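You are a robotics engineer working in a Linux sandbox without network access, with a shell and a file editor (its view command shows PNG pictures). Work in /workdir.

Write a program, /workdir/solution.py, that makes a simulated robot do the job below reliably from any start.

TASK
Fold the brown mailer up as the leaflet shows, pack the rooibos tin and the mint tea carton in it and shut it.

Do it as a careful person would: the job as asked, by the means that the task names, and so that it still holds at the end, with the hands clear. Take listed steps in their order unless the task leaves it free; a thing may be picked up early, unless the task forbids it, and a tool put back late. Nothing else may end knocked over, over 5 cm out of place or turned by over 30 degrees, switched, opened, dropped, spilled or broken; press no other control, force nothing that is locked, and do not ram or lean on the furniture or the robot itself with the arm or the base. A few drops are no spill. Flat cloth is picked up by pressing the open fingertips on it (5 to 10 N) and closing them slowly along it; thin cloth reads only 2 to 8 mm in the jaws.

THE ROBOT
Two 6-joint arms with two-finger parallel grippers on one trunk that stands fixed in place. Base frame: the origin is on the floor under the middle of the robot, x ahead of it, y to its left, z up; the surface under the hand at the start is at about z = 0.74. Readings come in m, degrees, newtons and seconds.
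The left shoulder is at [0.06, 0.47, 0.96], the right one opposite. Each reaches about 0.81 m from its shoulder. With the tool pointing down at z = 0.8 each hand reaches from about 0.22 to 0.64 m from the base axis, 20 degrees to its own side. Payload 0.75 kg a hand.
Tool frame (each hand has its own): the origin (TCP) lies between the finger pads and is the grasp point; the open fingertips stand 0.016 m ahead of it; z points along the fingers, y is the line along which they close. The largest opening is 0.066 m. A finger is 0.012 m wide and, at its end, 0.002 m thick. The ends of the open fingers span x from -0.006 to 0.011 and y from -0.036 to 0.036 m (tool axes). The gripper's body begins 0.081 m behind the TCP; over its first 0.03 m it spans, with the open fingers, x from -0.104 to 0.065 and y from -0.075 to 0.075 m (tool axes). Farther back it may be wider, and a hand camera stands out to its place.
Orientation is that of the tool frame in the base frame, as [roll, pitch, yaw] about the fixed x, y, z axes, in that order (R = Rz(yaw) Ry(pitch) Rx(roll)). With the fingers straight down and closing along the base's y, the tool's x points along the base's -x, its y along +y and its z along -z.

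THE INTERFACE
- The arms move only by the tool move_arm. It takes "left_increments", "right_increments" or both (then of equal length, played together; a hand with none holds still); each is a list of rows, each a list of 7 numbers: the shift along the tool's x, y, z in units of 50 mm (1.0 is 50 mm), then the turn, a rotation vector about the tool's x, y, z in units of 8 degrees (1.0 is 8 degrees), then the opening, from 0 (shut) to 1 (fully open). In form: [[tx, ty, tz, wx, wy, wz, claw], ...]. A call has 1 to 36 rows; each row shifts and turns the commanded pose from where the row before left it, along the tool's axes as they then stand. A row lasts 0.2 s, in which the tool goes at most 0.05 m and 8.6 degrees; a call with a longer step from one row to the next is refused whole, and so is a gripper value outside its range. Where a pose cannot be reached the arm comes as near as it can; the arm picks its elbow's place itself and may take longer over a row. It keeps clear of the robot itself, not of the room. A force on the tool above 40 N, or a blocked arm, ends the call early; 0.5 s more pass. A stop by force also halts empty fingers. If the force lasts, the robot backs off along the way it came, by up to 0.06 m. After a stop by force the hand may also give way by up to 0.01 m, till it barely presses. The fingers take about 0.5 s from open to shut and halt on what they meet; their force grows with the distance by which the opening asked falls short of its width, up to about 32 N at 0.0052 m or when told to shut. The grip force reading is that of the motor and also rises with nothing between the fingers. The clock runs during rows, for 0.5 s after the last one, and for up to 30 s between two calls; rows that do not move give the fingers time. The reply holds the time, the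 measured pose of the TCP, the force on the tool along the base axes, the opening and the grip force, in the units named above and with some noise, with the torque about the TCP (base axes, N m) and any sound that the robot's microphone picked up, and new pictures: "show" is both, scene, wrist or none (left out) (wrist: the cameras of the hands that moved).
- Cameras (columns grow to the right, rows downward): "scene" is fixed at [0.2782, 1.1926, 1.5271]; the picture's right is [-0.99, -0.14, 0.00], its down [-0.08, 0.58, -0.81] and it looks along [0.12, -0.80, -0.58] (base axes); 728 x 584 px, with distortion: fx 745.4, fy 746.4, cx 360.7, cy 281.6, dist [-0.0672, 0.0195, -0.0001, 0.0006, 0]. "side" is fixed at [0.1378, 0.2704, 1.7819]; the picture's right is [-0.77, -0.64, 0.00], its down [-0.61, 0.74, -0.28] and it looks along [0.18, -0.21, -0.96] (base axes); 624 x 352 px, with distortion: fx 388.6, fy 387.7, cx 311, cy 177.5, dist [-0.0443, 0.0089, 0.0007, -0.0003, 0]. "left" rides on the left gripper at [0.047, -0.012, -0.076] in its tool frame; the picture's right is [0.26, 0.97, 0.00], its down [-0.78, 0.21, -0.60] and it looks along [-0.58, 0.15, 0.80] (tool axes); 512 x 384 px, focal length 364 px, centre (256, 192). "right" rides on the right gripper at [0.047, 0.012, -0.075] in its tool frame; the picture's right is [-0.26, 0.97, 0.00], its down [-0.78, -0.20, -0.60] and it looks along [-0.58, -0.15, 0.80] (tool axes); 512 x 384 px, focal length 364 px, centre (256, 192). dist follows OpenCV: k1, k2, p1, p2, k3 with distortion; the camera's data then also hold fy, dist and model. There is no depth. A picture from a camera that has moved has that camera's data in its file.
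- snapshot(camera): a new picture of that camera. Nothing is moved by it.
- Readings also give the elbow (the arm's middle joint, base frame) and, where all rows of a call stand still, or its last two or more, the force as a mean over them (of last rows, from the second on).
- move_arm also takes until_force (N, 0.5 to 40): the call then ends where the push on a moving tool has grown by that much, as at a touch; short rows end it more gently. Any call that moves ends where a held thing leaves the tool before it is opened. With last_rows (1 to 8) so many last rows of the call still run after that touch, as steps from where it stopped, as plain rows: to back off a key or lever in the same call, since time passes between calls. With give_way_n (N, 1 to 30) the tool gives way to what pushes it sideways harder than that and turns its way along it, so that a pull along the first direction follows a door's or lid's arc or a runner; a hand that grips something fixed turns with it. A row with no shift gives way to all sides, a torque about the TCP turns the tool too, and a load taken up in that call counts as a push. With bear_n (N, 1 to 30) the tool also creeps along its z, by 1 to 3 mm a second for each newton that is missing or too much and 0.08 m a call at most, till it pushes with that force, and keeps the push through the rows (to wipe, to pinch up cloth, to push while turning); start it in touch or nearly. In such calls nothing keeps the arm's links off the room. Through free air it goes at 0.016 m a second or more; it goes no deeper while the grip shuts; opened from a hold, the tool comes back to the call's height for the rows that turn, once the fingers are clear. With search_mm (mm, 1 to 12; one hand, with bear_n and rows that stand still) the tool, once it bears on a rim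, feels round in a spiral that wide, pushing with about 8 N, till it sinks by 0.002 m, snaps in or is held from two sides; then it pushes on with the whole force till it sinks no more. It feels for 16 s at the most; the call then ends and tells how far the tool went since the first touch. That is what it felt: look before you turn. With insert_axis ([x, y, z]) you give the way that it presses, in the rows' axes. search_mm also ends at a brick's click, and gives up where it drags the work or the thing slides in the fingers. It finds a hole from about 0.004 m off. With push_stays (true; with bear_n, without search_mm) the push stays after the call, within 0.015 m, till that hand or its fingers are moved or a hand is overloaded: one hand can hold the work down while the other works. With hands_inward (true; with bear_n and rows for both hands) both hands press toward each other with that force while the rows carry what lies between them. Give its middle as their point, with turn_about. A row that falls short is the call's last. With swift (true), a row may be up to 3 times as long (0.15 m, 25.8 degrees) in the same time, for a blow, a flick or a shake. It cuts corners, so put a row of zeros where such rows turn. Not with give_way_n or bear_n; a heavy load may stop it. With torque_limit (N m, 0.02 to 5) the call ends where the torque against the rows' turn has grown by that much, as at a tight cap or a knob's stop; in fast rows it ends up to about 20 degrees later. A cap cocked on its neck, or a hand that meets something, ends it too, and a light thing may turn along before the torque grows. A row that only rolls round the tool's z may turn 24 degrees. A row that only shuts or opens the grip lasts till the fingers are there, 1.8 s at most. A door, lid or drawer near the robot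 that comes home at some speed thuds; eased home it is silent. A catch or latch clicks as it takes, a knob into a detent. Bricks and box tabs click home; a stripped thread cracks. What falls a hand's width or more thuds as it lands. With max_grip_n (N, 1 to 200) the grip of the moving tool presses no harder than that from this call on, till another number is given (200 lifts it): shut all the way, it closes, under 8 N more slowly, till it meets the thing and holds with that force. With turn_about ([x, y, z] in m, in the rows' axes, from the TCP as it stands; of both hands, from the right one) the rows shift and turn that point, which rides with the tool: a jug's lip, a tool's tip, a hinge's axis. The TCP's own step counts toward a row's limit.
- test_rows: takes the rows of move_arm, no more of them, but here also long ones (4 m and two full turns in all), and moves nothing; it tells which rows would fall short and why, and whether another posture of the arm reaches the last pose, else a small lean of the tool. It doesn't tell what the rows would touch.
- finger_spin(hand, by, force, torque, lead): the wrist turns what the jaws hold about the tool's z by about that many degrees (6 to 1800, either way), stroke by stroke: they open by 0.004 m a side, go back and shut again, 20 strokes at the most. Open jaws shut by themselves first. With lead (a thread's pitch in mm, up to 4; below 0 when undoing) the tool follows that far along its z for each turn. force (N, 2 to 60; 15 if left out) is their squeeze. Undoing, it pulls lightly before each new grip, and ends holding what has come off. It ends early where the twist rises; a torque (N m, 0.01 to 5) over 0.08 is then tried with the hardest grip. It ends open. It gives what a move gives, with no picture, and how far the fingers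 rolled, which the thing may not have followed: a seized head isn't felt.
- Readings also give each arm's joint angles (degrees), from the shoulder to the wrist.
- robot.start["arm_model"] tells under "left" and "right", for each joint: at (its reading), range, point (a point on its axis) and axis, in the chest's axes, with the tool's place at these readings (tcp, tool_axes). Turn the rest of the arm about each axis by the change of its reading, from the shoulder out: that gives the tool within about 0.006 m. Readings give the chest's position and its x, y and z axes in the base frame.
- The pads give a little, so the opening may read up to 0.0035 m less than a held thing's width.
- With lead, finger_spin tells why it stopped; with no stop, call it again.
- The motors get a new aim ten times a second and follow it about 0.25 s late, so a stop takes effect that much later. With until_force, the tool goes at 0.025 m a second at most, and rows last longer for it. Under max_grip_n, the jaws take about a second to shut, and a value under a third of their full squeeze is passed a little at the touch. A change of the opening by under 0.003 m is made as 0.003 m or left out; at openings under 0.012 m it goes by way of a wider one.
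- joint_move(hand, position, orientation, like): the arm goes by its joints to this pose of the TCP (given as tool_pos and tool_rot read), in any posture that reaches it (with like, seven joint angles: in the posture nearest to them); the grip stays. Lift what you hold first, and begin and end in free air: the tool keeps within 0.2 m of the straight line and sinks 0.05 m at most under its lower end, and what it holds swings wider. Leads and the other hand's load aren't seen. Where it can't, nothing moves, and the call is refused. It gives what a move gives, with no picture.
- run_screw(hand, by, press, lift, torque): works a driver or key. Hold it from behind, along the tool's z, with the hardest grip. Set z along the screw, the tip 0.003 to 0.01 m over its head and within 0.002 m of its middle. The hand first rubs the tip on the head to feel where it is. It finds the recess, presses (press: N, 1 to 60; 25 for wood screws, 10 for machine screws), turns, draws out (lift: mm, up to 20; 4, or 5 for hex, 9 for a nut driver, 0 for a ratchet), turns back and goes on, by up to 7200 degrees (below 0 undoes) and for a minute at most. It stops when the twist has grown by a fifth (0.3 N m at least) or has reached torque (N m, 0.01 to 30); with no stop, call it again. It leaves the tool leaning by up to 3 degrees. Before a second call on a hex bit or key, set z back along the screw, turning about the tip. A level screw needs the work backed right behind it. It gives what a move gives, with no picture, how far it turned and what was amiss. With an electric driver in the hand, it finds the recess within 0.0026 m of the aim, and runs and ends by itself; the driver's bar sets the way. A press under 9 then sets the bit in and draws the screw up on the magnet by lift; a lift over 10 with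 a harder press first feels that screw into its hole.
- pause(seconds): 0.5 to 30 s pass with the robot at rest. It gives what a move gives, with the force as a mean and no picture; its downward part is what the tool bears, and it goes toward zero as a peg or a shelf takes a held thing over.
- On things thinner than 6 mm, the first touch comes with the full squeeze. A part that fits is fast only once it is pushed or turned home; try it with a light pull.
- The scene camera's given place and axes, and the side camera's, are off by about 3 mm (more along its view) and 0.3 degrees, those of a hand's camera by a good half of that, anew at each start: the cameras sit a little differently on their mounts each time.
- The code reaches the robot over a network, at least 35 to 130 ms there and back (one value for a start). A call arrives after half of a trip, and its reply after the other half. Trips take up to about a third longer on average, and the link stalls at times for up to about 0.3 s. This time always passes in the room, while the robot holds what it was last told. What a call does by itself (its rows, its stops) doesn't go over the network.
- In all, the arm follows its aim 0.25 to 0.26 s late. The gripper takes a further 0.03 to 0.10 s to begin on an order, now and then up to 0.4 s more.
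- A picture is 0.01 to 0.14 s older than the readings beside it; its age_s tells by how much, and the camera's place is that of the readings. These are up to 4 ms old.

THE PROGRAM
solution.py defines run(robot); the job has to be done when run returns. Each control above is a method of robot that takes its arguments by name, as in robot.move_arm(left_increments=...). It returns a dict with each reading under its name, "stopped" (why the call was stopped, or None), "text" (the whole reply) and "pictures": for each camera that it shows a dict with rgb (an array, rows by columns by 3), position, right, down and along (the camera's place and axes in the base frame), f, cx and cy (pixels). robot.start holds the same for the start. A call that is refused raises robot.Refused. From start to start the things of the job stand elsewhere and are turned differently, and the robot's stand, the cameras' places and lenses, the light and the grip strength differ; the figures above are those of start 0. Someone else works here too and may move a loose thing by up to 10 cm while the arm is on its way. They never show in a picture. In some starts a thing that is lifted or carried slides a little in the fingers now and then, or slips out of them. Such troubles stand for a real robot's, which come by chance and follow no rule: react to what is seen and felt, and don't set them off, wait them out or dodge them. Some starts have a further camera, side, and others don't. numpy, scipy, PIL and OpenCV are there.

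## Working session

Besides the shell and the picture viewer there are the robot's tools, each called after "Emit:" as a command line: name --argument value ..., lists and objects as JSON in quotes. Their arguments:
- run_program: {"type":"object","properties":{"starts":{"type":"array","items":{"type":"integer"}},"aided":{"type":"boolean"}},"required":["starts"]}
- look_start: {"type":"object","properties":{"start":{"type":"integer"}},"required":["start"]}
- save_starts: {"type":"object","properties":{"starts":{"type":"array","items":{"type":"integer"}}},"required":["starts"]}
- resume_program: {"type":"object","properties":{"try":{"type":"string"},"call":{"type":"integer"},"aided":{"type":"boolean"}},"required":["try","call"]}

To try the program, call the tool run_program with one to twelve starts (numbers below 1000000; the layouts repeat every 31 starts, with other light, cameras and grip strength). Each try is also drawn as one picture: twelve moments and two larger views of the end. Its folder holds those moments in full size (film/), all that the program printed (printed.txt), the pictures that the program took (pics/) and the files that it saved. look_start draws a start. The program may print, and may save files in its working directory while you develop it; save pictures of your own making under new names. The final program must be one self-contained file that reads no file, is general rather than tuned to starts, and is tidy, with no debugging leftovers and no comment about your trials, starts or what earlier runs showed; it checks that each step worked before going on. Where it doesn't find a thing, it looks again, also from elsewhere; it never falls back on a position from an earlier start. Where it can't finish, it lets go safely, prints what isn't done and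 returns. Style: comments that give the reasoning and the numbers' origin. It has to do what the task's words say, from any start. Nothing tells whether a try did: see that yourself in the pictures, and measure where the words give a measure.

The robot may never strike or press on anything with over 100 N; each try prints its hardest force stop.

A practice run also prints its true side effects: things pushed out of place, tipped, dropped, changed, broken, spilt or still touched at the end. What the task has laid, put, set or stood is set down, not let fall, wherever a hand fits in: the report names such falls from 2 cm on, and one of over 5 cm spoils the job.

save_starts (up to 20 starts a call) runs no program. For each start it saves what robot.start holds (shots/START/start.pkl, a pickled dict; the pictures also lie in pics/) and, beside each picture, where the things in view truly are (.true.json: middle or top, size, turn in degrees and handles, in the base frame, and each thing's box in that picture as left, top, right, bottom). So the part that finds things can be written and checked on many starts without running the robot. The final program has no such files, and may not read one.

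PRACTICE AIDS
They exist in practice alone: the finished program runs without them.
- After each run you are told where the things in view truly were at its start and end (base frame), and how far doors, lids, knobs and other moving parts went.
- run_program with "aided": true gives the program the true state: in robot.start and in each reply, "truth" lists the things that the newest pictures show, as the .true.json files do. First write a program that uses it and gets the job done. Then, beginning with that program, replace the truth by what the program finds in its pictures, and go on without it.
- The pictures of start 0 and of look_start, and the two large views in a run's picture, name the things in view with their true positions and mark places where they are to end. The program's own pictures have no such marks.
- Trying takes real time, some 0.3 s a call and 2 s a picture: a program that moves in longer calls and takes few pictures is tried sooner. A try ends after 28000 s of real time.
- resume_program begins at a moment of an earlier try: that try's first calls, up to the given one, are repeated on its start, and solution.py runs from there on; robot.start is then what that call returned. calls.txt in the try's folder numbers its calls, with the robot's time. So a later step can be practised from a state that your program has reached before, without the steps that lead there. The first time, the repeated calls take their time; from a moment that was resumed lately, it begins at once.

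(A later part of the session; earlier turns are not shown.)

```bash
cd /workdir && cat src/4_sight.py
```

```text
# ---------------------------------------------------------------------------------------------------
# Sight
# ---------------------------------------------------------------------------------------------------

# Length and width of the two things to pack, and their common height, measured in pictures of them.
GOODS = {'rooibos tin': (0.080, 0.050), 'mint tea carton': (0.086, 0.046)}
GOODS_HEIGHT = 0.018
# The hand cameras' places on the tools, from the robot's description.
MOUNTS = {side: pose([0.0471, -0.0124 * sign(side), -0.0752],
                     frame([-0.5768, 0.1528 * sign(side), 0.8025], x=np.array([0.256 * sign(side), 0.9667, 0])))
          for side in SIDES}
# Three edges of the open +y finger that its camera sees, and three points that bound the finger's root.
FINGER_EDGES = np.array([[(-1.7, 33, 16.4), (7.8, 33, 16.4)], [(-1.7, 33, 16.4), (-18.2, 37.5, -30)],
                         [(7.8, 36.3, 16.4), (17.4, 55.6, -30)]]) / 1e3
FINGER_ROOT = np.array([(23, 38, -55), (-27, 40, -55), (23, 66, -55)]) / 1e3
# Maps of the table have cells of 5 mm and cover all that the arms can reach.
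CELL, MAP_CORNER = 0.005, np.array([-0.15, -0.75])
MAP = np.stack(np.meshgrid(np.arange(220), np.arange(300), indexing='ij'), -1) * CELL + MAP_CORNER


def cells(points):
    return tuple(np.clip(np.round((points[:, :2] - MAP_CORNER) / CELL), 0, np.subtract(MAP.shape[:2], 1)).astype(int).T)


def lens(picture, points):
    """Pixels (as array indices) of points given in the camera's own frame."""
    z = np.maximum(points[..., 2], 1e-3)
    x, y = points[..., 0] / z, points[..., 1] / z
    if 'dist' in picture:
        k1, k2, p1, p2, k3 = picture['dist']
        r = np.minimum(x * x + y * y, 2)
        gain = 1 + k1 * r + k2 * r ** 2 + k3 * r ** 3
        x, y = (x * gain + 2 * p1 * x * y + p2 * (r + 2 * x * x), y * gain + p1 * (r + 2 * y * y) + 2 * p2 * x * y)
    return np.stack([x * picture['f'] + picture['cx'], y * picture.get('fy', picture['f']) + picture['cy']], -1) - 0.5


def sample(image, pixels):
    return map_coordinates(image, [pixels[..., 1], pixels[..., 0]], order=1, cval=np.nan)


def paint(image, corners):
    cv2.fillPoly(image, [np.int32(corners * 8)], 1, cv2.LINE_8, 3)


def paint_blank(image, T, scale=1.0):
    """Draw the flat blank on a map of the table."""
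    for outline in OUTLINES.values():
        paint(image, (apply(T, outline * scale)[:, :2] - MAP_CORNER)[:, ::-1] / CELL)


def goods_corners(name):
    length, width = GOODS[name]
    return (np.array(list(np.ndindex(2, 2, 2))) - [0.5, 0.5, 0]) * [length, width, GOODS_HEIGHT]


def normals_of(tangents):
    return np.c_[tangents[:, 1], -tangents[:, 0]] / (np.linalg.norm(tangents, axis=1)[:, None] + 1e-12)


class View:
    """A picture, the readings it was taken at, and what each of its pixels shows.

    Colours are log(red / green) and log(blue / green) less those of the green table, which takes out
    both shade and the camera's cast. The card then lies near (0.3, -0.17), the tin near (0.8, -0.05)
    and the carton near (-0.35, -0.37).
    """

    def __init__(self, name, picture, tints, q=None, width=None):
        self.name, self.picture, self.q, self.width = name, picture, q, width
        logs = np.log(cv2.GaussianBlur(picture['rgb'].astype(np.float32), (0, 0), 0.7) + 4)
        self.light, self.red = logs[..., 1], logs[..., 0] - logs[..., 1]
        colour = cv2.GaussianBlur(np.dstack([self.red, logs[..., 2] - logs[..., 1]]), (0, 0), 1.0)
        r, b = colour.transpose(2, 0, 1)
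        greenish = (abs(r + 0.17) < 0.15) & (abs(r + b + 0.29) < 0.11) & (self.light > np.log(70))
        if name not in tints and greenish.mean() > 0.03:
            tints[name] = np.median(colour[greenish], 0)
        r, b = (colour - tints.get(name, (-0.14, -0.12))).transpose(2, 0, 1)
        self.card = (r > 0.19) & (r < 0.6) & (b < -0.08) & (b > -0.6) & (self.light > np.log(30))
        self.table = (abs(r) < 0.085) & (abs(b) < 0.07) & (self.light > np.log(40))
        self.goods = {'rooibos tin': (r > 0.4) & (b > -0.22 * r), 'mint tea carton': (r < -0.12) & (b < -0.13)}
        self.fingers = self.find_fingers()
        self.label = np.float32(self.card * 1.0 - self.table) * ~self.fingers
        self.small = cv2.resize(self.label, None, fx=1 / 4, fy=1 / 4, interpolation=cv2.INTER_AREA)

    def find_fingers(self):
        """Where a hand camera's own fingers are, with a margin of 8 pixels."""
        mask = np.zeros(self.light.shape, np.uint8)
        if self.name in SIDES:
            finger = np.vstack([FINGER_EDGES.reshape(-1, 3), FINGER_ROOT]) - (OPEN - self.width) / 2 * Y
            for k in (1, -1):
                hull = cv2.convexHull(np.int32(lens(self.picture, apply(inv(MOUNTS[self.name]), finger * [1, k, 1]))))
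                cv2.fillPoly(mask, [hull], 1)
                cv2.polylines(mask, [hull], True, 1, 16)
        return mask > 0

    def find_edges(self, pixels, normals, reach):
        """How far along each normal an evenly lit face of card ends, and whether it does within reach."""
        d = np.arange(-reach - 4, reach + 2.1, 0.5)
        line = pixels[:, None] + d[None, :, None] * normals[:, None]
        aside = 1.5 * normals_of(normals)[:, None]
        light, red, card = ((sample(image, line - aside) + sample(image, line) + sample(image, line + aside)) / 3
                            for image in (self.light, self.red, np.float32(self.card)))
        i = np.arange(8, len(d) - 4)
        even = np.exp(-((light[:, i - 8] - light[:, i - 4]) / 0.12) ** 2)
        contrast = abs(light[:, i - 2] - light[:, i + 2]) + 2 * np.maximum(red[:, i - 2] - red[:, i + 2], 0)
        strength = np.nan_to_num(contrast * card[:, i - 6] * even)
        slope = np.nan_to_num(np.hypot(light[:, i - 1] - light[:, i + 1], red[:, i - 1] - red[:, i + 1]))
        peak = np.zeros(slope.shape, bool)
        peak[:, 1:-1] = (slope[:, 1:-1] >= slope[:, :-2]) & (slope[:, 1:-1] > slope[:, 2:])
        row, best = np.arange(len(pixels)), (np.minimum(strength, 0.4) * peak * np.exp(-0.5 * (d[i] / reach) ** 2)).argmax(1)
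        found = peak[row, best] & (strength[row, best] > 0.09)
        best = np.clip(best, 1, len(i) - 2)
        a, b, c = (slope[row, best + k] for k in (-1, 0, 1))
        return d[i][best] + 0.25 * np.clip((a - c) / (a - 2 * b + c - 1e-9), -2, 2), found


class World:
    """A Kalman filter over the arms' joint offsets, the cameras' mounts, and the mailer's pose and hinges.

    The hands lie some degrees from where they are read. Nearly all of that is a constant offset of each
    joint, which views of the blank from a few postures fix to within a millimetre at the fingertips.
    """
    OFFSETS = {'left': slice(0, 6), 'right': slice(12, 18)}
    CAMERAS = {'left': slice(6, 12), 'right': slice(18, 24), 'scene': slice(24, 30), 'side': slice(30, 36)}
    MAILER, ANGLES, SIZE = slice(36, 39), slice(39, 55), 55

    def __init__(self, start):
        self.chain = {side: Chain(start['arm_model'][side], start['chest position']) for side in SIDES}
        # The first doubts are the errors that the robot's description gives.
        arm = [*np.radians([1.5, 1.5, 1.5, 3, 3, 3]), 0.0012, 0.0012, 0.002, 0.003, 0.003, 0.003]
        fixed = [0.003, 0.003, 0.006, 0.006, 0.006, 0.006]
        self.x = np.zeros(self.SIZE)
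        self.P = np.diag(np.square(arm * 2 + fixed * 2 + [0.1, 0.1, 0.5] + [1e-4] * len(HINGES)))
        # Maps of where bare table has been seen, and of where either that or the flat blank has.
        self.bare, self.clear = np.zeros((2, *MAP.shape[:2]), bool)

    def mailer(self, x=None):
        x, y, yaw = (self.x if x is None else x)[self.MAILER]
        return on_table(x, y, np.degrees(yaw))

    def panels(self, x=None):
        x = self.x if x is None else x
        mailer = self.mailer(x)
        return {name: mailer @ T for name, T in fold(x[self.ANGLES]).items()}

    def slot(self, hinge):
        return self.ANGLES.start + HINGES.index(hinge)

    def angle(self, hinge):
        return np.degrees(self.x[self.slot(hinge)])

    def reset(self, i, value, doubt):
        self.P[i, :] = self.P[:, i] = 0
        self.x[i], self.P[i, i] = value, doubt ** 2

    def expect(self, angles, doubt=5):
        for hinge, angle in angles.items():
            self.reset(self.slot(hinge), np.radians(angle), np.radians(doubt))

    def expect_mailer(self, T, doubt):
        """Set the mailer's pose; it turns by about 7 radians for each metre that it is shifted by mishap."""
        values = *T[:2, 3], np.arctan2(T[1, 0], T[0, 0])
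        for i, value, scale in zip(range(self.MAILER.start, self.MAILER.stop), values, (1, 1, 7)):
            self.reset(i, value, doubt * scale)

    def camera(self, view, x=None):
        x = self.x if x is None else x
        if view.name in SIDES:
            T = self.chain[view.name].fk(view.q + x[self.OFFSETS[view.name]]) @ MOUNTS[view.name]
        else:
            T = pose(view.picture['position'], frame(view.picture['along'], x=np.array(view.picture['right'])))
        return nudged(T, x[self.CAMERAS[view.name]])

    # Coarse fit: the model's silhouette against the pixels of card and of table, at a quarter of the size.

    def silhouettes(self, views, x):
        panels = self.panels(x)
        for view in views:
            mask, to_camera = np.zeros(view.small.shape, np.uint8), inv(self.camera(view, x))
            for name, T in panels.items():
                points = apply(to_camera @ T, OUTLINES[name])
                if points[:, 2].max() > 0.02:
                    points[:, 2] = np.maximum(points[:, 2], 0.02)
                    paint(mask, (lens(view.picture, points) + 0.5) / 4 - 0.5)
            yield view, mask

    def over_clear_table(self, view, x):
        f, cx, cy = (view.picture[key] / 4 for key in ('f', 'cx', 'cy'))
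        from_map = [(0, CELL, MAP_CORNER[0]), (CELL, 0, MAP_CORNER[1]), (0, 0, TABLE), (0, 0, 1)]
        to_view = [(f, 0, cx - 0.5), (0, f, cy - 0.5), (0, 0, 1)] @ inv(self.camera(view, x))[:3] @ from_map
        inner = cv2.erode(np.uint8(self.clear), np.ones((5, 5), np.uint8))
        return cv2.warpPerspective(inner, to_view, view.small.shape[::-1], flags=cv2.INTER_NEAREST) > 0

    def cover(self, views, x):
        return sum((mask * view.small).sum() for view, mask in self.silhouettes(views, x))

    def mismatch(self, views, x):
        """The share of the model that lies on bare table, plus that of a band round it that shows card.

        The floor and wooden things are as brown as card, so the band counts only over the clear table.
        """
        counts = np.zeros(4)
        for view, mask in self.silhouettes(views, x):
            core = cv2.erode(mask, np.ones((3, 3), np.uint8)) > 0
            band = cv2.dilate(mask, np.ones((11, 11), np.uint8)) > cv2.dilate(mask, np.ones((3, 3), np.uint8))
            band &= self.over_clear_table(view, x)
            counts += [(view.small[core] < -0.5).sum(), (view.small[core] > 0.5).sum(),
                       (view.small[band] > 0.5).sum(), (view.small[band] < -0.5).sum()]
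        if counts[1] < 100:
            return 1.0
        return counts[0] / counts[:2].sum() + counts[2] / max(counts[2:].sum(), 1)

    def search(self, views, x, rounds=8, n=100):
        """Cross-entropy search for the best cover, along those doubts that move the outline visibly."""
        root = np.linalg.cholesky(self.P + 1e-14 * np.eye(self.SIZE))
        J = np.vstack([self.jacobian(view, x, *self.edges(view, x, hide=False)) for view in views]) @ root
        if not len(J):
            return x
        _, pixels, directions = np.linalg.svd(J / np.sqrt(len(J)), full_matrices=False)
        basis = root @ directions[:max(1, (pixels > 1.5).sum())].T
        score = lambda y: self.cover(views, x + basis @ y) - 8 * y @ y
        rng, mean, spread = np.random.default_rng(0), np.zeros(basis.shape[1]), 1.5 * np.eye(basis.shape[1])
        best = mean
        for _ in range(rounds):
            top = np.array(sorted(rng.multivariate_normal(mean, spread, n), key=score)[-n // 8:])
            move = top.mean(0) - mean
            spread = 0.35 * spread + 0.65 * np.atleast_2d(np.cov(top.T, bias=True)) + 0.3 * np.outer(move, move)
            mean = mean + move
            best = max(best, top[-1], mean, key=score)
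        return x + basis @ best

    def scan(self, views, x, hinges):
        """Try each hinge over its whole range; it leaves its expected angle only for a clearly better cover."""
        x = x.copy()
        for hinge in hinges:
            i = self.slot(hinge)

            def score(angle):
                x[i] = angle
                return self.cover(views, x) - 25 * min(abs(angle - self.x[i]) / np.radians(15), 1)
            x[i] = max([self.x[i], *np.radians(np.arange(-40 * ('ear' in hinge), 121, 4))], key=score)
        return x

    # Fine fit: the model's edges against the edges in the pictures.

    def edges(self, view, x, hide=True):
        """The edge points that the view should show: place, panel, pixel and outward normal in the picture."""
        camera, panels = self.camera(view, x), self.panels(x)
        to_camera, eye = inv(camera), camera[:3, 3]
        owner, hinge = EDGES[:, :2].T.astype(int)
        poses = np.array(list(panels.values()))[owner]
        points, along, out = (np.einsum('nij,nj->ni', poses[:, :3, :3], EDGES[:, i:i + 3]) for i in (2, 5, 8))
        points += poses[:, :3, 3]
        facing = (poses[:, :3, 2] * (eye - points)).sum(1) / np.linalg.norm(eye - points, axis=1)
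        points += poses[:, :3, 2] * (np.sign(facing) * THICK / 2)[:, None]
        local = apply(to_camera, points)
        pixels = lens(view.picture, local)
        # A face seen at under 10 degrees is too thin, and a crease shows only from 35 degrees on.
        shown = ((local[:, 2] > 0.03) & (pixels > 4).all(1) & (pixels < np.subtract(view.light.shape[::-1], 5)).all(1)
                 & (abs(facing) > 0.17) & ((hinge < 0) | (abs(x[self.ANGLES][hinge]) > 0.6)))
        shown[shown] &= ~view.fingers[tuple(pixels[shown, ::-1].astype(int).T)]
        if hide:
            shown[shown] &= first_hit(panels, eye, points[shown], owner[shown]) > 1 - 0.0015 / local[shown, 2]
        points, pixels = points[shown], pixels[shown]
        along, out = (lens(view.picture, apply(to_camera, points + 1e-4 * v[shown])) - pixels for v in (along, out))
        normals = normals_of(along)
        return points, owner[shown], pixels, normals * np.sign((out * normals).sum(1))[:, None]

    def jacobian(self, view, x, points, owner, pixels, normals):
        """By how many pixels each edge point moves along its normal for a change of each unknown."""
        camera, J = self.camera(view, x), np.zeros((len(points), self.SIZE))
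        local = apply(inv(camera), points)
        gain = np.stack([((lens(view.picture, local + 1e-6 * e) - pixels) * normals).sum(1) / 1e-6
                         for e in np.eye(3)], 1) @ camera[:3, :3].T
        about = lambda axis, point: (np.cross(axis, points - point) * gain).sum(1)
        J[:, self.CAMERAS[view.name]] = -np.column_stack(
            [gain @ camera[:3, :3], *(about(axis, camera[:3, 3]) for axis in camera[:3, :3].T)])
        if view.name in SIDES:
            _, joints, axes = self.chain[view.name].place(view.q + x[self.OFFSETS[view.name]])
            J[:, self.OFFSETS[view.name]] = -np.column_stack(list(map(about, axes, joints)))
        J[:, self.MAILER] = np.c_[gain[:, :2], about(Z, self.mailer(x)[:3, 3])]
        panels = self.panels(x)
        for i, hinge in enumerate(HINGES):
            T, (_, point, axis, _) = panels[hinge], PANELS[hinge]
            J[:, self.slot(hinge)] = about(T[:3, :3] @ axis, apply(T, point)) * CARRIES[owner, i]
        return J

    def refine(self, views, start, prior):
        """Iterated robust Kalman update. Returns how many edge points fit, the state and its covariance.

        Each picture gets a pose error of its own (0.4 mm, 0.07 degrees), so that none is trusted too far.
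        """
        n, extra = self.SIZE, np.zeros(6 * len(views))
        z, z0 = np.r_[start, extra], np.r_[prior, extra]
        known = np.diag(np.r_[np.zeros(n), np.tile([0.0004] * 3 + [0.0012] * 3, len(views)) ** -2.0])
        known[:n, :n] = np.linalg.inv(self.P)
        for reach in (12, 7, 4, 3):
            rows, errors = [], []
            for i, view in enumerate(views):
                points, owner, pixels, normals = self.edges(view, z[:n])
                J = np.zeros((len(points), len(z)))
                J[:, :n] = self.jacobian(view, z[:n], points, owner, pixels, normals)
                J[:, n + 6 * i:n + 6 * i + 6] = J[:, self.CAMERAS[view.name]]
                error, found = view.find_edges(pixels + normals * (J[:, n:] @ z[n:])[:, None], normals, reach)
                rows.append(J[found])
                errors.append(error[found])
            J, error, change, scale = np.vstack(rows), np.concatenate(errors), np.zeros(len(z)), reach / 3.5
            for _ in range(10):
                weight = (1 + ((error - J @ change) / scale) ** 2) ** -2 / max(scale, 1.2) ** 2
                information = known + J.T @ (J * weight[:, None])
                change = np.linalg.solve(information, J.T @ (weight * error) - known @ (z - z0))
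            z += change
        return (abs(error - J @ change) < 1.3).sum(), z[:n], np.linalg.inv(information)[:n, :n]

    def look(self, views, hinges=(), rounds=8, guesses=()):
        """Fit the state to the views, if it can be made to match them.

        The hinges named may be anywhere. Each guess is another set of angles that they are likely to have.
        """
        starts, fits = [self.scan(views, self.x, hinges)], []
        starts.append(self.scan(views, self.search(views, starts[0], rounds), hinges))
        for guess in guesses:
            starts.append(starts[1].copy())
            starts[-1][[self.slot(hinge) for hinge in guess]] = np.radians(list(guess.values()))
        for start in starts:
            prior = self.x.copy()
            for hinge in hinges:
                prior[self.slot(hinge)] = start[self.slot(hinge)]
            count, x, P = self.refine(views, start, prior)
            fits.append((count * (1 - 3 * self.mismatch(views, x)), x, P))
        merit, x, P = max(fits, key=lambda fit: fit[0])
        good = bool(merit > 20 and self.mismatch(views, x) < 0.1)
        if good:
            self.x, self.P = x, P
        return good

    def fit_mount(self, view):
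        """The fingers' edges are fixed to the tool, so they show how its camera sits on it."""
        lines = FINGER_EDGES - (OPEN - view.width) / 2 * Y
        lines = np.concatenate([lines, lines * [1, -1, 1]])
        along = np.repeat(lines[:, 1] - lines[:, 0], 8, 0)
        points = np.repeat(lines[:, 0], 8, 0) + np.tile(np.linspace(0.15, 0.8, 8), 6)[:, None] * along
        inside = np.repeat([[0.001, 0.041, -0.005], [0.001, -0.041, -0.005]], 24, 0)
        project = lambda mount, p: lens(view.picture, apply(inv(nudged(MOUNTS[view.name], mount)), p))
        i, grey, change = self.CAMERAS[view.name], np.exp(view.light), np.zeros(self.SIZE)
        for reach in (14, 5):
            mount = (self.x + change)[i]
            pixels = project(mount, points)
            normals = normals_of(project(mount, points + 1e-3 * along) - pixels)
            normals *= np.sign(((pixels - project(mount, inside)) * normals).sum(1))[:, None]
            d = np.arange(-reach, reach, 0.25)
            grey_at = lambda k: sample(grey, pixels[:, None] + (d + k)[None, :, None] * normals[:, None])
            rise = np.nan_to_num(grey_at(0.7) - grey_at(-0.7)) * (grey_at(-3) < 90)  # the fingers are dark
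            found = rise.max(1) > 8
            J = np.zeros((found.sum(), self.SIZE))
            J[:, i] = np.stack([((project(mount + 1e-6 * e, points) - pixels) * normals).sum(1) / 1e-6
                                for e in np.eye(6)], 1)[found]
            error, weight = d[rise.argmax(1)][found] + J @ change, np.ones(len(J))
            for _ in range(6):
                P = np.linalg.inv(np.linalg.inv(self.P) + J.T @ (J * weight[:, None]) / 4)
                change = P @ (J.T @ (weight * error)) / 4
                weight = (1 + ((error - J @ change) / 1.5) ** 2) ** -2
        self.x, self.P = self.x + change, P

    # Searches over the whole table.

    def plan(self, view, image):
        """An image of the view's size, laid out as a map of the table."""
        local = apply(inv(self.camera(view)), np.dstack([MAP, np.full(MAP.shape[:2], TABLE + THICK / 2)]))
        pixels = np.float32(np.where(local[..., 2:] > 0.03, lens(view.picture, local), -9))
        return cv2.remap(np.float32(image), pixels[..., 0], pixels[..., 1], cv2.INTER_LINEAR)

    def map_table(self, views):
        blank = np.zeros(MAP.shape[:2], np.uint8)
        paint_blank(blank, self.mailer())
        for view in views:
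            self.bare |= self.plan(view, view.table) > 0.5
        self.clear = cv2.morphologyEx(blank | self.bare, cv2.MORPH_CLOSE, np.ones((5, 5), np.uint8)) > 0

    def find_blank(self, views):
        """Match the flat blank's outline, with a rim of table 30 mm wide, at every place and turn."""
        seen, matches = np.float32(sum(self.plan(view, view.label) for view in views).clip(-1, 1)), []
        for yaw in range(-90, 91, 3):
            shape = np.zeros((131, 131), np.uint8)
            paint_blank(shape, on_table(*MAP[65, 65], yaw))
            template = np.float32(2.0 * shape - cv2.dilate(shape, np.ones((13, 13), np.uint8)))
            _, match, _, (j, i) = cv2.minMaxLoc(cv2.matchTemplate(seen, template, cv2.TM_CCORR))
            matches.append((match, *MAP[i + 65, j + 65], yaw))
        self.expect_mailer(on_table(*max(matches)[1:]), 0.012)

    def find_goods(self, view, name, floor=TABLE):
        """The best fit of a thing lying at that height to patches of its colour: (overlap, pose).

        The colour shows as a rim round a pale label, and glare may break it up. So the hulls of all sets
        of the largest patches are tried. The overlap is 1 for a perfect fit.
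        """
        camera, (height, width) = self.camera(view), view.light.shape
        border = np.float32([(0, 0), (width - 1, 0), (width - 1, height - 1), (0, height - 1)])
        mask = cv2.morphologyEx(np.uint8(view.goods[name]), cv2.MORPH_CLOSE, np.ones((5, 5), np.uint8))
        patches = sorted(cv2.findContours(mask, cv2.RETR_EXTERNAL, cv2.CHAIN_APPROX_SIMPLE)[0], key=cv2.contourArea)
        patches = [patch for patch in patches[-4:] if cv2.contourArea(patch) > 15]
        lying = lambda v: pose([v[0] / 1e3, v[1] / 1e3, floor], turn(Z, v[2]))
        best, to_camera, corners = (0.0, None), inv(camera), goods_corners(name)
        for group in (group for n in range(1, 5) for group in combinations(patches, n)):
            hull = np.float32(cv2.convexHull(np.vstack(group)))

            def misfit(v):
                outline = cv2.convexHull(np.float32(lens(view.picture, apply(to_camera @ lying(v), corners))))
                both = cv2.intersectConvexConvex(outline, hull)[0]
                return -both / (cv2.intersectConvexConvex(outline, border)[0] + cv2.contourArea(hull) - both)
            centre = (hull[:, 0].mean(0) - [view.picture['cx'], view.picture['cy']]) / view.picture['f']
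            ray = camera[:3, :3] @ [*centre, 1]
            place = camera[:3, 3] + ray * (floor + GOODS_HEIGHT / 2 - camera[2, 3]) / ray[2]
            if cv2.contourArea(hull) < 40 or ray[2] > -0.1 or not (0.1 < place[0] < 0.75 and abs(place[1]) < 0.7):
                continue
            for guess in sorted(([*place[:2] * 1e3, yaw] for yaw in range(0, 180, 15)), key=misfit)[:2]:
                simplex = np.vstack([guess, guess + np.diag([10, 10, 12])])
                fit = minimize(misfit, guess, method='Nelder-Mead', options={'initial_simplex': simplex, 'xatol': 0.2})
                best = max(best, (-fit.fun, lying(fit.x)), key=lambda b: b[0])
        return best
```

```bash
cd /workdir && cat src/5_motion.py && cat src/8_job.py
```

```text
# ---------------------------------------------------------------------------------------------------
# Motion
# ---------------------------------------------------------------------------------------------------

# From here a hand is clear of the mailer in any state, and its camera takes in the whole of it.
WATCH = pose([0, 0.25, 0.12], tilt(-90, 25, -90))


class Hand:
    """One arm. Its poses and forces are given in the mailer's frame, and as if it were the left arm."""

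    def __init__(self, bot, side):
        self.bot, self.side, self.world, self.chain = bot, side, bot.world, bot.world.chain[side]
        self.read(bot.robot.start)
        self.restart()
        self.opening = self.width

    def read(self, reply):
        R = Rotation.from_euler('xyz', reply[self.side + '_tool_rot'], degrees=True).as_matrix()
        self.measured = pose(reply[self.side + '_tool_pos'], R)
        rough = np.radians(reply[self.side + '_joint angles'])[Chain.JOINTS]
        self.reading = self.chain.ik(self.measured, rough)  # the pose is read more finely than the joints
        self.width = reply[self.side + '_gripper_width']
        self.moment = np.array(reply[self.side + '_moment'])

    def restart(self):
        """Take the measured pose for the commanded one, as the robot does when it stops a move."""
        self.commanded, self.q, self.force, self.way = self.measured, self.reading, NO_FORCE, np.zeros(6)

    @property
    def other(self):
        return self.bot.hands[1 - SIDES.index(self.side)]

    @property
    def offsets(self):
        return self.world.x[World.OFFSETS[self.side]]

    def true_pose(self, q):
        return self.chain.fk(q + self.offsets)

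    def to_base(self, T):
        return self.world.mailer() @ sided(self.side, T)

    def from_base(self, T):
        return sided(self.side, inv(self.world.mailer()) @ T)

    @property
    def now(self):
        return self.from_base(self.true_pose(self.reading))

    @property
    def post(self):
        """Where the hand watches from. It follows the mailer, but not its turn and not far aside."""
        x, y = self.world.mailer()[:2, 3]
        return self.from_base(on_table(max(x, 0.31), np.clip(y, -0.05, 0.05)) @ sided(self.side, WATCH))

    def hinge(self, name):
        """The hinge of that name; of a pair, the one on this hand's side."""
        return name if name in HINGES else f'{self.side} {name}'

    def angle(self, name):
        return self.world.angle(self.hinge(name))

    def plan(self):
        return Plan(self)

    def commands(self, steps):
        """For each step of a plan, the poses to command (within a row's limits) and the opening.

        The joints are springs with friction, so the command leads the wanted pose by the friction's lag
        and by the deflection that gives the wanted force. That sets forces far better than they are read.
        """
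        out, A = [], self.commanded
        settled = (self.q if self.force.any() else self.reading).copy()
        least = np.radians(0.08)
        for q, opening, F in steps:
            T, J = self.chain.jacobian(q)
            bend, more = (J.T @ np.r_[f, np.cross(T[:3, :3] @ TIP, f)] / STIFFNESS for f in (F, F - self.force))
            # A push that only eases keeps its lead; reversing that would let go altogether.
            moves, loads = abs(q - settled) > least, (abs(more) > least) & ((F - self.force) @ F >= 0)
            self.way = np.where(moves, np.sign(q - settled), np.where(loads, np.sign(more), self.way))
            settled[moves] = q[moves]
            B = self.chain.fk(q + self.chain.lead(q, self.way) + bend)
            distance, angle = gap(A, B)
            n = int(np.ceil(max(distance / 0.049, angle / 7.9, 1e-9)))
            out.append([(between(A, B, (k + 1) / n), opening) for k in range(n)])
            A, self.q, self.opening, self.force = B, q, opening, F
        return out

    def row(self, T, opening):
        """The row of move_arm that takes the commanded pose to T."""
        D, self.commanded = inv(self.commanded) @ T, T
        claw = float(np.clip(opening / OPEN, 0, 1))
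        return [*(D[:3, 3] / 0.05).tolist(), *(np.degrees(rotvec(D[:3, :3])) / 8).tolist(), claw]


class Plan:
    """A hand's next moves, built up by chained calls.

    Each step lasts 0.2 s and holds the joint readings to reach, the opening, and the force that the
    fingertips are to exert. An opening or a push stays until another one is given.
    """

    def __init__(self, hand):
        self.hand, self.steps = hand, []
        self.q, self.opening, self.force = hand.q, hand.opening, hand.force

    @property
    def end(self):
        return self.hand.from_base(self.hand.true_pose(self.q))

    def add(self, q, opening, force):
        self.q, self.opening, self.force = q, self.opening if opening is None else opening, force
        self.steps.append((self.q, self.opening, self.force))

    def reaching(self, T, true_q):
        q = true_q - self.hand.offsets
        if gap(self.hand.true_pose(q), T)[0] > 2e-4 or self.hand.chain.room(q) < 2:
            raise Trouble(f'the {self.hand.side} hand cannot reach {T[:3, 3].round(3)}')
        return q

    def line(self, *targets, opening=None, push=None, step=0.025, spin=6):
        """Straight lines through the targets, by at most step, spin and 5 N at a time."""
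        hand = self.hand
        for target in targets:
            A, B, F = hand.true_pose(self.q), hand.to_base(target), self.force
            G = F if push is None else hand.world.mailer()[:3, :3] @ (push * [1, sign(hand.side), 1])
            distance, angle = gap(A, B)
            n = max(1, int(np.ceil(max(distance / step, angle / spin, np.linalg.norm(G - F) / 5) - 1e-6)))
            for t in np.arange(1, n + 1) / n:
                T = between(A, B, t)
                self.add(self.reaching(T, hand.chain.ik(T, self.q + hand.offsets)), opening, F + (G - F) * t)
        return self

    def swing(self, target, opening=None):
        """Even turns of the joints to the target, slower at the end so that the arm does not overrun."""
        chain, start, T = self.hand.chain, self.q, self.hand.to_base(target)
        change = self.reaching(T, chain.posture(T)) - start
        path = [chain.fk(start + change * t) for t in np.linspace(0, 1, 9)]
        n = int(np.ceil(8 * max(max(d / 0.04, a / 7) for d, a in map(gap, path, path[1:]))))
        done = np.cumsum([0.5] + [1] * max(n - 1, 0) + [0.5, 0.2])
        for t in done / done[-1]:
            self.add(start + change * t, opening, NO_FORCE)
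        return self

    def retire(self):
        return self.swing(self.hand.post, OPEN)

    def stay(self, n, opening=None):
        for _ in range(n):
            self.add(self.q, opening, self.force)
        return self

    def by(self, x=0.0, y=0.0, z=0.0, **options):
        return self.line(shifted(self.end, x, y, z), **options)

    def back(self, distance, **options):
        return self.line(backed(self.end, distance), **options)

    def relax(self):
        return self.line(self.end, push=NO_FORCE)

    def press(self, T, force):
        return self.line(shifted(T, z=0.006), T, step=0.01).line(T, push=-force * Z)

    def run(self, **options):
        return self.hand.bot.run(self, **options)


class Bot:
    """The robot: it plays plans, takes pictures and keeps the World up to date."""

    def __init__(self, robot):
        self.robot, self.world = robot, World(robot.start)
        self.hands = self.left, self.right = [Hand(self, side) for side in SIDES]
        self.fixed_cameras = [name for name in robot.start['pictures'] if name not in SIDES]
        self.things = [Thing(name, self) for name in GOODS]
        self.tints, self.locked = {}, set()

    def call(self, control, **arguments):
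        try:
            return getattr(self.robot, control)(**arguments)
        except self.robot.Refused as refusal:
            raise Unfinished(f'the robot refused a call: {refusal}')

    def clearance(self, plans, alone=False):
        """The least room between a hand and the table, the robot's plate or (unless alone) the other hand."""
        steps = {hand: [(hand.q, hand.opening, None)] for hand in self.hands}
        steps.update({plan.hand: plan.steps for plan in plans})
        least = np.inf
        for i in range(max(map(len, steps.values()))):
            places = {hand: (hand.side, hand.true_pose(q), opening) for hand, own in steps.items()
                      for q, opening, _ in [own[min(i, len(own) - 1)]]}
            for hand, (side, T, opening) in places.items():
                points = apply(T, hand_points(side, opening))
                if any(plan.hand is hand for plan in plans):
                    least = min(least, distance_to_plate(points), points[:BODY_POINTS, 2].min() - TABLE)
                if not alone:
                    least = min(least, distance_to_hand(points, *places[hand.other]))
        return least

    def room_to_card(self, hand, q, opening, standing=False):
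        """The room between a hand and the mailer, or only those of its parts that stand off the table."""
        card = np.vstack([apply(T, CARD_POINTS[name]) for name, T in self.world.panels().items()])
        card = card[card[:, 2] > TABLE + 0.01] if standing else card
        return distance_to_hand(card, hand.side, hand.true_pose(q), opening) if len(card) else np.inf

    def run(self, *plans, carrying=False, **options):
        """Play the plans together. Returns the number of clicks heard."""
        if self.clearance(plans) < -0.002:
            raise Trouble('a hand would run into the robot or the table')
        hands, n, aims, clicks = [plan.hand for plan in plans], max(len(plan.steps) for plan in plans), [], 0
        commands = [plan.hand.commands(plan.steps + plan.steps[-1:] * (n - len(plan.steps))) for plan in plans]
        for step in zip(*commands):
            aims += [{hand: poses[min(k, len(poses) - 1)] for hand, poses in zip(hands, step)}
                     for k in range(max(map(len, step)))]
        while aims:
            reply = self.call('move_arm', **options, **{
                hand.side + '_increments': [hand.row(*aim[hand]) for aim in aims[:36]] for hand in aims[0]})
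            for hand in self.hands:
                hand.read(reply)
            clicks += reply.get('heard', '').count('click')
            stop = reply['stopped']
            if not stop:
                aims = aims[36:]
            elif 'left the tool' in stop and not carrying:
                # Card that slides between closing jaws counts as lost. The move is taken up where it
                # ended; a hand that was holding still has been eased off too, and has to press again.
                row = int(re.search(r'row (\d+)', stop).group(1))
                aims = [{**{hand: (hand.commanded, hand.opening) for hand in self.hands}, **aim} for aim in aims[row - 1:]]
                aims[:1] = [{hand: (between(hand.measured, T, t), opening) for hand, (T, opening) in aims[0].items()}
                            for t in (0.33, 0.67, 1)]
                for hand in self.hands:
                    hand.commanded = hand.measured
            else:
                for hand in self.hands:
                    hand.restart()
                raise Trouble(stop)
        return clicks

    def view(self, name, picture):
        hand = dict(zip(SIDES, self.hands)).get(name)
        return View(name, picture, self.tints, *((hand.reading, hand.width) if hand else ()))

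    def snap(self, cameras):
        return [self.view(name, self.call('snapshot', camera=name)['pictures'][name]) for name in cameras]

    def look(self, *outcomes, cameras=('left', 'right', 'scene')):
        """Find the mailer again. Each outcome gives angles that the last step may have left hinges at.

        The first outcome is the likeliest, but those hinges may be anywhere, or have stayed as they were.
        Any other hinge that is bent may have given by a few degrees. The mailer mostly creeps by some
        millimetres; if it is not found there, it is sought as far off as someone may have moved it.
        """
        world, views = self.world, self.snap(cameras)
        free, before = [hinge for hinge in HINGES if hinge not in self.locked], world.mailer()
        expected = outcomes[0] if outcomes else {}
        guesses = [*outcomes[1:], {hinge: world.angle(hinge) for hinge in expected}] if outcomes else []
        world.expect({hinge: world.angle(hinge) for hinge in free if abs(world.angle(hinge)) > 2}, 3)
        world.expect(expected, 8)
        for doubt, hinges in ((0.005, expected), (0.04, expected), (0.005, free), (0.04, free)):
            world.expect({hinge: world.angle(hinge) for hinge in hinges}, 8)
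            world.expect_mailer(before, doubt)
            if world.look(views, hinges, 6 if doubt < 0.01 else 14, guesses):
                if gap(before, world.mailer())[0] > 0.012:  # a fit from far off is rough
                    world.expect_mailer(world.mailer(), 0.005)
                    world.look(views, hinges)
                return views
        raise Trouble('the mailer is not seen as expected')

    def watch(self, *outcomes):
        self.run(*(hand.plan().retire().stay(2) for hand in self.hands))
        for hand in self.hands:
            # In free air a hand comes to rest within 5 mm of its aim, unless its commands have lost count.
            aim = hand.chain.fk(hand.q)
            if gap(hand.measured, aim)[0] > 0.008:
                hand.commanded, hand.q = hand.measured @ inv(aim) @ hand.commanded, hand.reading
        views = self.look(*outcomes)
        for thing in self.things:
            thing.follow(views)

    def withdraw(self):
        """Ease off, let go, and take each hand out by the way that brushes least card."""
        self.run(*(hand.plan().relax().stay(2) for hand in self.hands))
        holding = [hand for hand in self.hands if hand.width - hand.opening > 0.001]
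        if holding:
            self.run(*(hand.plan().stay(4, min(hand.width + 0.02, OPEN)) for hand in holding), max_grip_n=200)
        for hand in self.hands:
            ways = []
            for back, out, up in ((0, 0, 0), (0.08, 0, 0), (0, 0, 0.09), (0, 0.08, 0.02), (0.04, 0.03, 0.08),
                                  (0, 0.03, 0), (0.12, 0, 0.02), (0, 0.06, 0.08)):
                try:
                    plan = hand.plan().back(back, step=0.01).by(y=out, z=up, step=0.01).swing(hand.post)
                except Trouble:
                    continue
                brushed = sum(max(0.004 - self.room_to_card(hand, q, opening), 0) for q, opening, _ in plan.steps)
                if self.clearance([plan]) > -0.002:
                    ways.append((brushed, plan))
            if ways:
                min(ways, key=lambda way: way[0])[1].run()


# ---------------------------------------------------------------------------------------------------
# The job
# ---------------------------------------------------------------------------------------------------

# Poses that turn every joint a good way while the camera stays on the blank: place, azimuth, lean, yaw.
SURVEY = [pose(p, tilt(*turns)) for p, *turns in (
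    ((-0.04, 0.16, 0.2), 0, 0, -20), ((0.02, 0.17, 0.13), 180, 20, -10), ((-0.04, 0.14, 0.09), 0, 0, 10),
    ((0.02, 0.2, 0.1), -90, 20, -20), ((-0.01, 0.21, 0.13), 0, 0, -75), ((0.08, 0.18, 0.13), 0, 0, -125))]


def survey(bot):
    """Find the blank, and calibrate the cameras and the arms on it. Then find the tin and the carton."""
    world = bot.world
    views = [bot.view(name, picture) for name, picture in bot.robot.start['pictures'].items()]
    fixed = [view for view in views if view.name not in SIDES]
    for view in views:
        if view.name in SIDES:
            world.fit_mount(view)
    world.find_blank(fixed)
    world.look(fixed)
    middle, fitted = on_table(0.33, np.clip(world.mailer()[1, 3], -0.04, 0.04)), []
    for i, T in enumerate(SURVEY):
        bot.run(*(hand.plan().swing(hand.from_base(middle @ sided(hand.side, T)), OPEN).stay(2) for hand in bot.hands))
        if i in (0, len(SURVEY) - 1):
            fixed = bot.snap(bot.fixed_cameras)
            views += fixed
            if not world.look(fixed):  # the arms may have hidden it, or it has been moved
                world.find_blank(fixed)
                world.look(fixed)
        for view in bot.snap(SIDES):
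            views.append(view)
            fitted += [view.name] * world.look([view])
    if min(map(fitted.count, SIDES)) < 3:
        raise Trouble('the blank is not seen clearly')
    world.map_table(views)
    for thing in bot.things:
        thing.pose = thing.sight([view for view in views if view.name not in SIDES])
        if thing.pose is None:
            thing.seek()
    for thing, hand in zip(sorted(bot.things, key=lambda thing: -thing.pose[1, 3]), bot.hands):
        thing.hand = hand


def stages(bot):
    """The leaflet's steps: what is to be done, whether it is, how to do it, and the angles to expect after."""
    world, (left, right) = bot.world, bot.hands
    over = lambda angle, *hinges: lambda: min(map(world.angle, hinges)) > angle
    pair = lambda name: [f'{side} {name}' for side in SIDES]
    yield 'find the mailer', lambda: bot.things[0].hand is not None, lambda: survey(bot)
    yield 'raise the back wall', over(78, 'back'), lambda: back_wall(left), {
        'back': 86, 'left wing': 3, **dict.fromkeys(pair('back ear'), -15)}
    yield 'lift the front wall', over(20, 'front'), lambda: lift_front(left), {'front': 42, 'back': 82}
    yield 'raise the front wall', over(78, 'front'), lambda: front_wall(left), {
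        'front': 86, **dict.fromkeys(pair('front ear'), -10)}
    for hand in bot.hands:
        both = [hand.hinge('front ear'), hand.hinge('back ear')]
        yield f'fold the {hand.side} ears in', over(80, *both), lambda: ears(hand), dict.fromkeys(both, 98)
    for hand in (right, left):
        yield (f'roll the {hand.side} wall in', lambda: side_caught(hand), lambda: side_wall(hand),
               *(side_angles(hand, *angles) for angles in (CAUGHT, ROLLED, STOOD)))
    for thing in bot.things * 2:  # twice, since the second thing may push the first aside
        yield f'pack the {thing.name}', lambda: thing.packed, lambda: pack(thing)
    yield 'fold the tuck flap', over(45, 'tuck'), lambda: crease_tuck(left), {'tuck': 61}
    for hand in bot.hands:
        wing = hand.hinge('wing')
        yield f'fold the {wing} in', over(88, wing), lambda: fold_wing(hand), {wing: 98}
    yield 'crease the lid', over(32, 'lid'), lambda: lean_lid(left), {'lid': 42, 'tuck': 61}
    yield ('shut the lid', lambda: lid_angle(bot) > 85 and world.angle('tuck') > 80, lambda: shut_lid(left),
           {'lid': 90, 'tuck': 90}, {'lid': 50, 'tuck': 65})


def attempt(bot, step, outcomes):
    """Do a step and look at what came of it. After any trouble the hands are first taken out."""
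    for act in (step, bot.withdraw, bot.withdraw, bot.withdraw):
        try:
            act()
            return bot.watch(*outcomes)
        except Trouble as trouble:
            print('trouble:', trouble)
    raise Unfinished('the hands do not get clear, or the mailer is not seen')


def run(robot):
    bot = Bot(robot)
    for what, done, step, *outcomes in stages(bot):
        try:
            for _ in range(5):
                if not done():
                    attempt(bot, step, outcomes)
            if not done():
                raise Unfinished('it has not held after five tries')
        except (Trouble, Unfinished) as reason:
            print(f'not done, with all that follows it: {what} ({reason})')
            with suppress(Trouble, Unfinished):
                bot.withdraw()
            return
    print('done: the mailer is folded, packed and shut')
```

```bash
cd /workdir && cat tmp/g.py; ls runs | tail -15; python3 tmp/g.py look_in 087 2>&1 | head -80
```

```text
exec(open('/workdir/tools/env2.py').read())
def views(run,tags):
    L=load(run); W=World(start(startno(run)%31)); last=None; tints={}
    for l in L:
        if 'clock' in l['r']: last=l['r']
        for lk in l.get('looks',[]): tints=lk['tints']
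        if l['control']=='snapshot' and l['tag'].split('<')[0] in tags:
            s=l['kw']['camera']; W.x=l['x']
            q=w=None
            if s in SIDES:
                q=W.chain[s].ik(pose(last[s+'_tool_pos'],Rotation.from_euler('xyz',last[s+'_tool_rot'],degrees=True).as_matrix()),np.radians(last[s+'_joint angles'])[Chain.JOINTS]); w=last[s+'_gripper_width']
            yield l,W,View(s,pic(run,L,l['n'],s),dict(tints),q,w),{t['name']:t for t in l['r'].get('truth',[])}
if __name__=='__main__' and len(sys.argv)>1:
  ims=[]
  for R in sorted(sum((glob.glob(f'/workdir/runs/{a}*') for a in sys.argv[2:]),[])):
    run=R.split('/')[-1]
    for l,W,v,T in views(run,sys.argv[1].split(',')):
        out=''
        for n in GOODS:
            if n not in T: continue
            c=T[n]['centre']; o,P=W.find_goods(v,n,TABLE+THICK if c[2]>.751 else TABLE)
            if np.linalg.norm(W.camera(v)[:2,3]-c[:2])>.15: continue
            out+=f' {n[:4]} {o:.2f}'+('' if P is None else ' err %.1f %.1f %.0f'%(*(P[:2,3]-c[:2])*1e3,(np.degrees(np.arctan2(P[1,0],P[0,0]))-T[n]['yaw']+90)%180-90))
        print(run,l['n'],v.name[0],out)
        im=v.picture['rgb'][...,::-1].copy(); m=im.copy(); m[v.goods['mint tea carton']]=(0,255,0); m[v.goods['rooibos tin']]=(0,0,255)
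        if v.name=='right': ims+=[im,m]
  sheet([cv2.resize(i,None,fx=.7,fy=.7) for i in ims[:12]],4)
085_start8
085_start9
086_start6
087_start11
087_start13
087_start14
087_start15
087_start16
087_start17
087_start19
087_start20
087_start22
087_start24
087_start25
087_start27
087_start11 283 l  rooi 0.94 err 2.8 -2.8 0
087_start11 299 r  rooi 0.86 err -2.1 0.1 3 mint 0.93 err 30.5 1.2 1
087_start11 306 r  rooi 0.87 err -1.3 0.7 2 mint 0.94 err 31.1 1.5 2
087_start11 316 r  rooi 0.87 err -1.0 -0.2 2 mint 0.94 err 29.8 1.0 2
087_start11 326 r  rooi 0.85 err -2.4 1.3 4 mint 0.94 err 30.3 0.8 1
087_start11 336 r  rooi 0.86 err -2.2 1.0 3 mint 0.94 err 31.4 0.8 1
087_start13 253 l  rooi 0.93 err 3.7 -3.2 -1
087_start13 269 r  rooi 0.85 err 0.7 0.8 7 mint 0.94 err 30.2 -0.5 -1
087_start13 276 r  rooi 0.87 err -0.3 1.8 4 mint 0.95 err 26.6 -0.6 -1
087_start13 286 r  rooi 0.88 err 0.2 1.2 2 mint 0.95 err 26.8 -0.4 -1
087_start13 296 r  rooi 0.86 err 0.0 2.1 4 mint 0.95 err 27.2 -0.5 -1
087_start13 306 r  rooi 0.86 err 0.0 1.3 3 mint 0.93 err 25.2 -0.6 -1
087_start15 260 l  rooi 0.94 err 0.3 -0.7 -0
087_start15 275 r  rooi 0.89 err -3.1 2.0 2 mint 0.91 err 23.9 3.2 1
087_start15 282 r  rooi 0.90 err -2.3 2.8 2 mint 0.91 err 23.5 3.6 1
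087_start15 292 r  rooi 0.89 err -3.7 2.6 2 mint 0.92 err 22.7 3.7 1
087_start15 302 r  rooi 0.89 err -3.1 2.7 2 mint 0.92 err 24.3 3.6 1
087_start15 312 r  rooi 0.88 err -3.4 2.3 2 mint 0.92 err 24.6 3.7 1
087_start16 250 l  rooi 0.96 err -0.4 -2.5 -0
087_start16 265 r  rooi 0.90 err -3.8 2.4 2 mint 0.92 err 25.1 3.6 1
087_start16 272 r  rooi 0.89 err -3.5 2.4 1 mint 0.92 err 23.2 3.2 1
087_start16 282 r  rooi 0.88 err -5.1 2.6 3 mint 0.92 err 22.5 3.0 1
087_start16 292 r  rooi 0.90 err -3.2 2.0 1 mint 0.92 err 22.5 2.9 0
087_start16 302 r  rooi 0.91 err -3.9 2.1 1 mint 0.92 err 24.6 3.0 0
087_start17 253 l  rooi 0.94 err -2.7 -1.9 -2
087_start17 269 r  rooi 0.89 err -7.1 2.7 2 mint 0.91 err 26.5 2.7 1
087_start17 276 r  rooi 0.87 err -7.6 2.2 3 mint 0.95 err 20.1 2.4 0
087_start17 286 r  rooi 0.88 err -7.5 2.5 2 mint 0.94 err 19.4 2.4 1
087_start17 296 r  rooi 0.88 err -7.5 2.0 4 mint 0.94 err 18.4 2.3 0
087_start17 306 r  rooi 0.90 err -6.1 1.1 1 mint 0.94 err 20.6 2.2 0
087_start19 238 l  rooi 0.94 err -4.2 -2.0 0
087_start19 253 r  rooi 0.88 err -10.3 3.7 3 mint 0.91 err 10.3 3.0 1
087_start19 260 r  rooi 0.90 err -8.2 2.6 2 mint 0.92 err 9.0 3.1 1
087_start19 269 r  rooi 0.88 err -9.9 3.9 3 mint 0.92 err -4.6 4.0 -0
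087_start20 248 l  rooi 0.96 err -5.2 -3.5 -0
087_start20 264 r  rooi 0.90 err -7.3 -0.5 3 mint 0.94 err 33.4 1.4 2
087_start20 271 r  rooi 0.89 err -7.5 -0.1 1 mint 0.93 err 33.0 0.7 2
087_start20 281 r  rooi 0.89 err -7.0 -0.4 2 mint 0.93 err 32.7 0.8 2
087_start20 291 r  rooi 0.89 err -7.4 -0.8 2 mint 0.93 err 32.7 1.0 2
087_start20 301 r  rooi 0.89 err -7.1 -0.5 2 mint 0.93 err 32.4 0.8 2
087_start22 233 l  rooi 0.94 err 4.7 -3.9 -0
087_start22 249 r  rooi 0.89 err -0.5 1.6 2 mint 0.91 err 35.4 1.4 1
087_start22 256 r  rooi 0.90 err 1.2 0.3 2 mint 0.95 err 29.8 1.1 1
087_start22 266 r  rooi 0.90 err 0.9 -0.0 2 mint 0.94 err 32.3 1.0 1
087_start22 276 r  rooi 0.89 err 1.1 0.3 2 mint 0.95 err 29.7 1.2 1
087_start22 286 r  rooi 0.88 err -0.7 0.8 3 mint 0.94 err 29.5 0.9 0
087_start24 241 l  rooi 0.89 err -1.8 -2.4 -1
087_start24 257 r  rooi 0.83 err -4.8 0.5 9 mint 0.90 err 21.7 0.8 0
087_start24 264 r  rooi 0.83 err -6.0 2.4 6 mint 0.98 err 12.6 0.9 0
087_start24 273 r  rooi 0.84 err -5.8 2.2 7 mint 0.90 err -1.3 1.0 0
087_start25 250 l  rooi 0.92 err 2.1 -3.5 -2
087_start25 266 r  rooi 0.92 err -0.7 0.3 0 mint 0.94 err 33.8 2.2 0
087_start25 273 r  rooi 0.91 err -0.8 0.1 1 mint 0.94 err 33.0 2.1 0
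087_start25 283 r  rooi 0.90 err -0.7 0.0 1 mint 0.94 err 30.5 2.2 0
087_start25 293 r  rooi 0.90 err -1.1 0.1 1 mint 0.94 err 33.5 2.3 0
087_start25 303 r  rooi 0.92 err -0.5 -0.0 1 mint 0.94 err 33.0 2.2 0
087_start27 332 l  rooi 0.94 err 2.3 1.0 1
087_start27 348 r  rooi 0.88 err -1.0 2.8 3 mint 0.92 err 32.8 4.0 0
087_start27 355 r  rooi 0.91 err 0.3 4.1 1 mint 0.93 err 29.9 3.9 0
087_start27 365 r  rooi 0.89 err -0.4 4.1 2 mint 0.93 err 32.1 4.3 1
087_start27 375 r  rooi 0.91 err -0.2 4.0 1 mint 0.91 err 31.2 3.9 0
087_start27 385 r  rooi 0.91 err 0.3 4.4 1 mint 0.92 err 31.7 4.1 1
```

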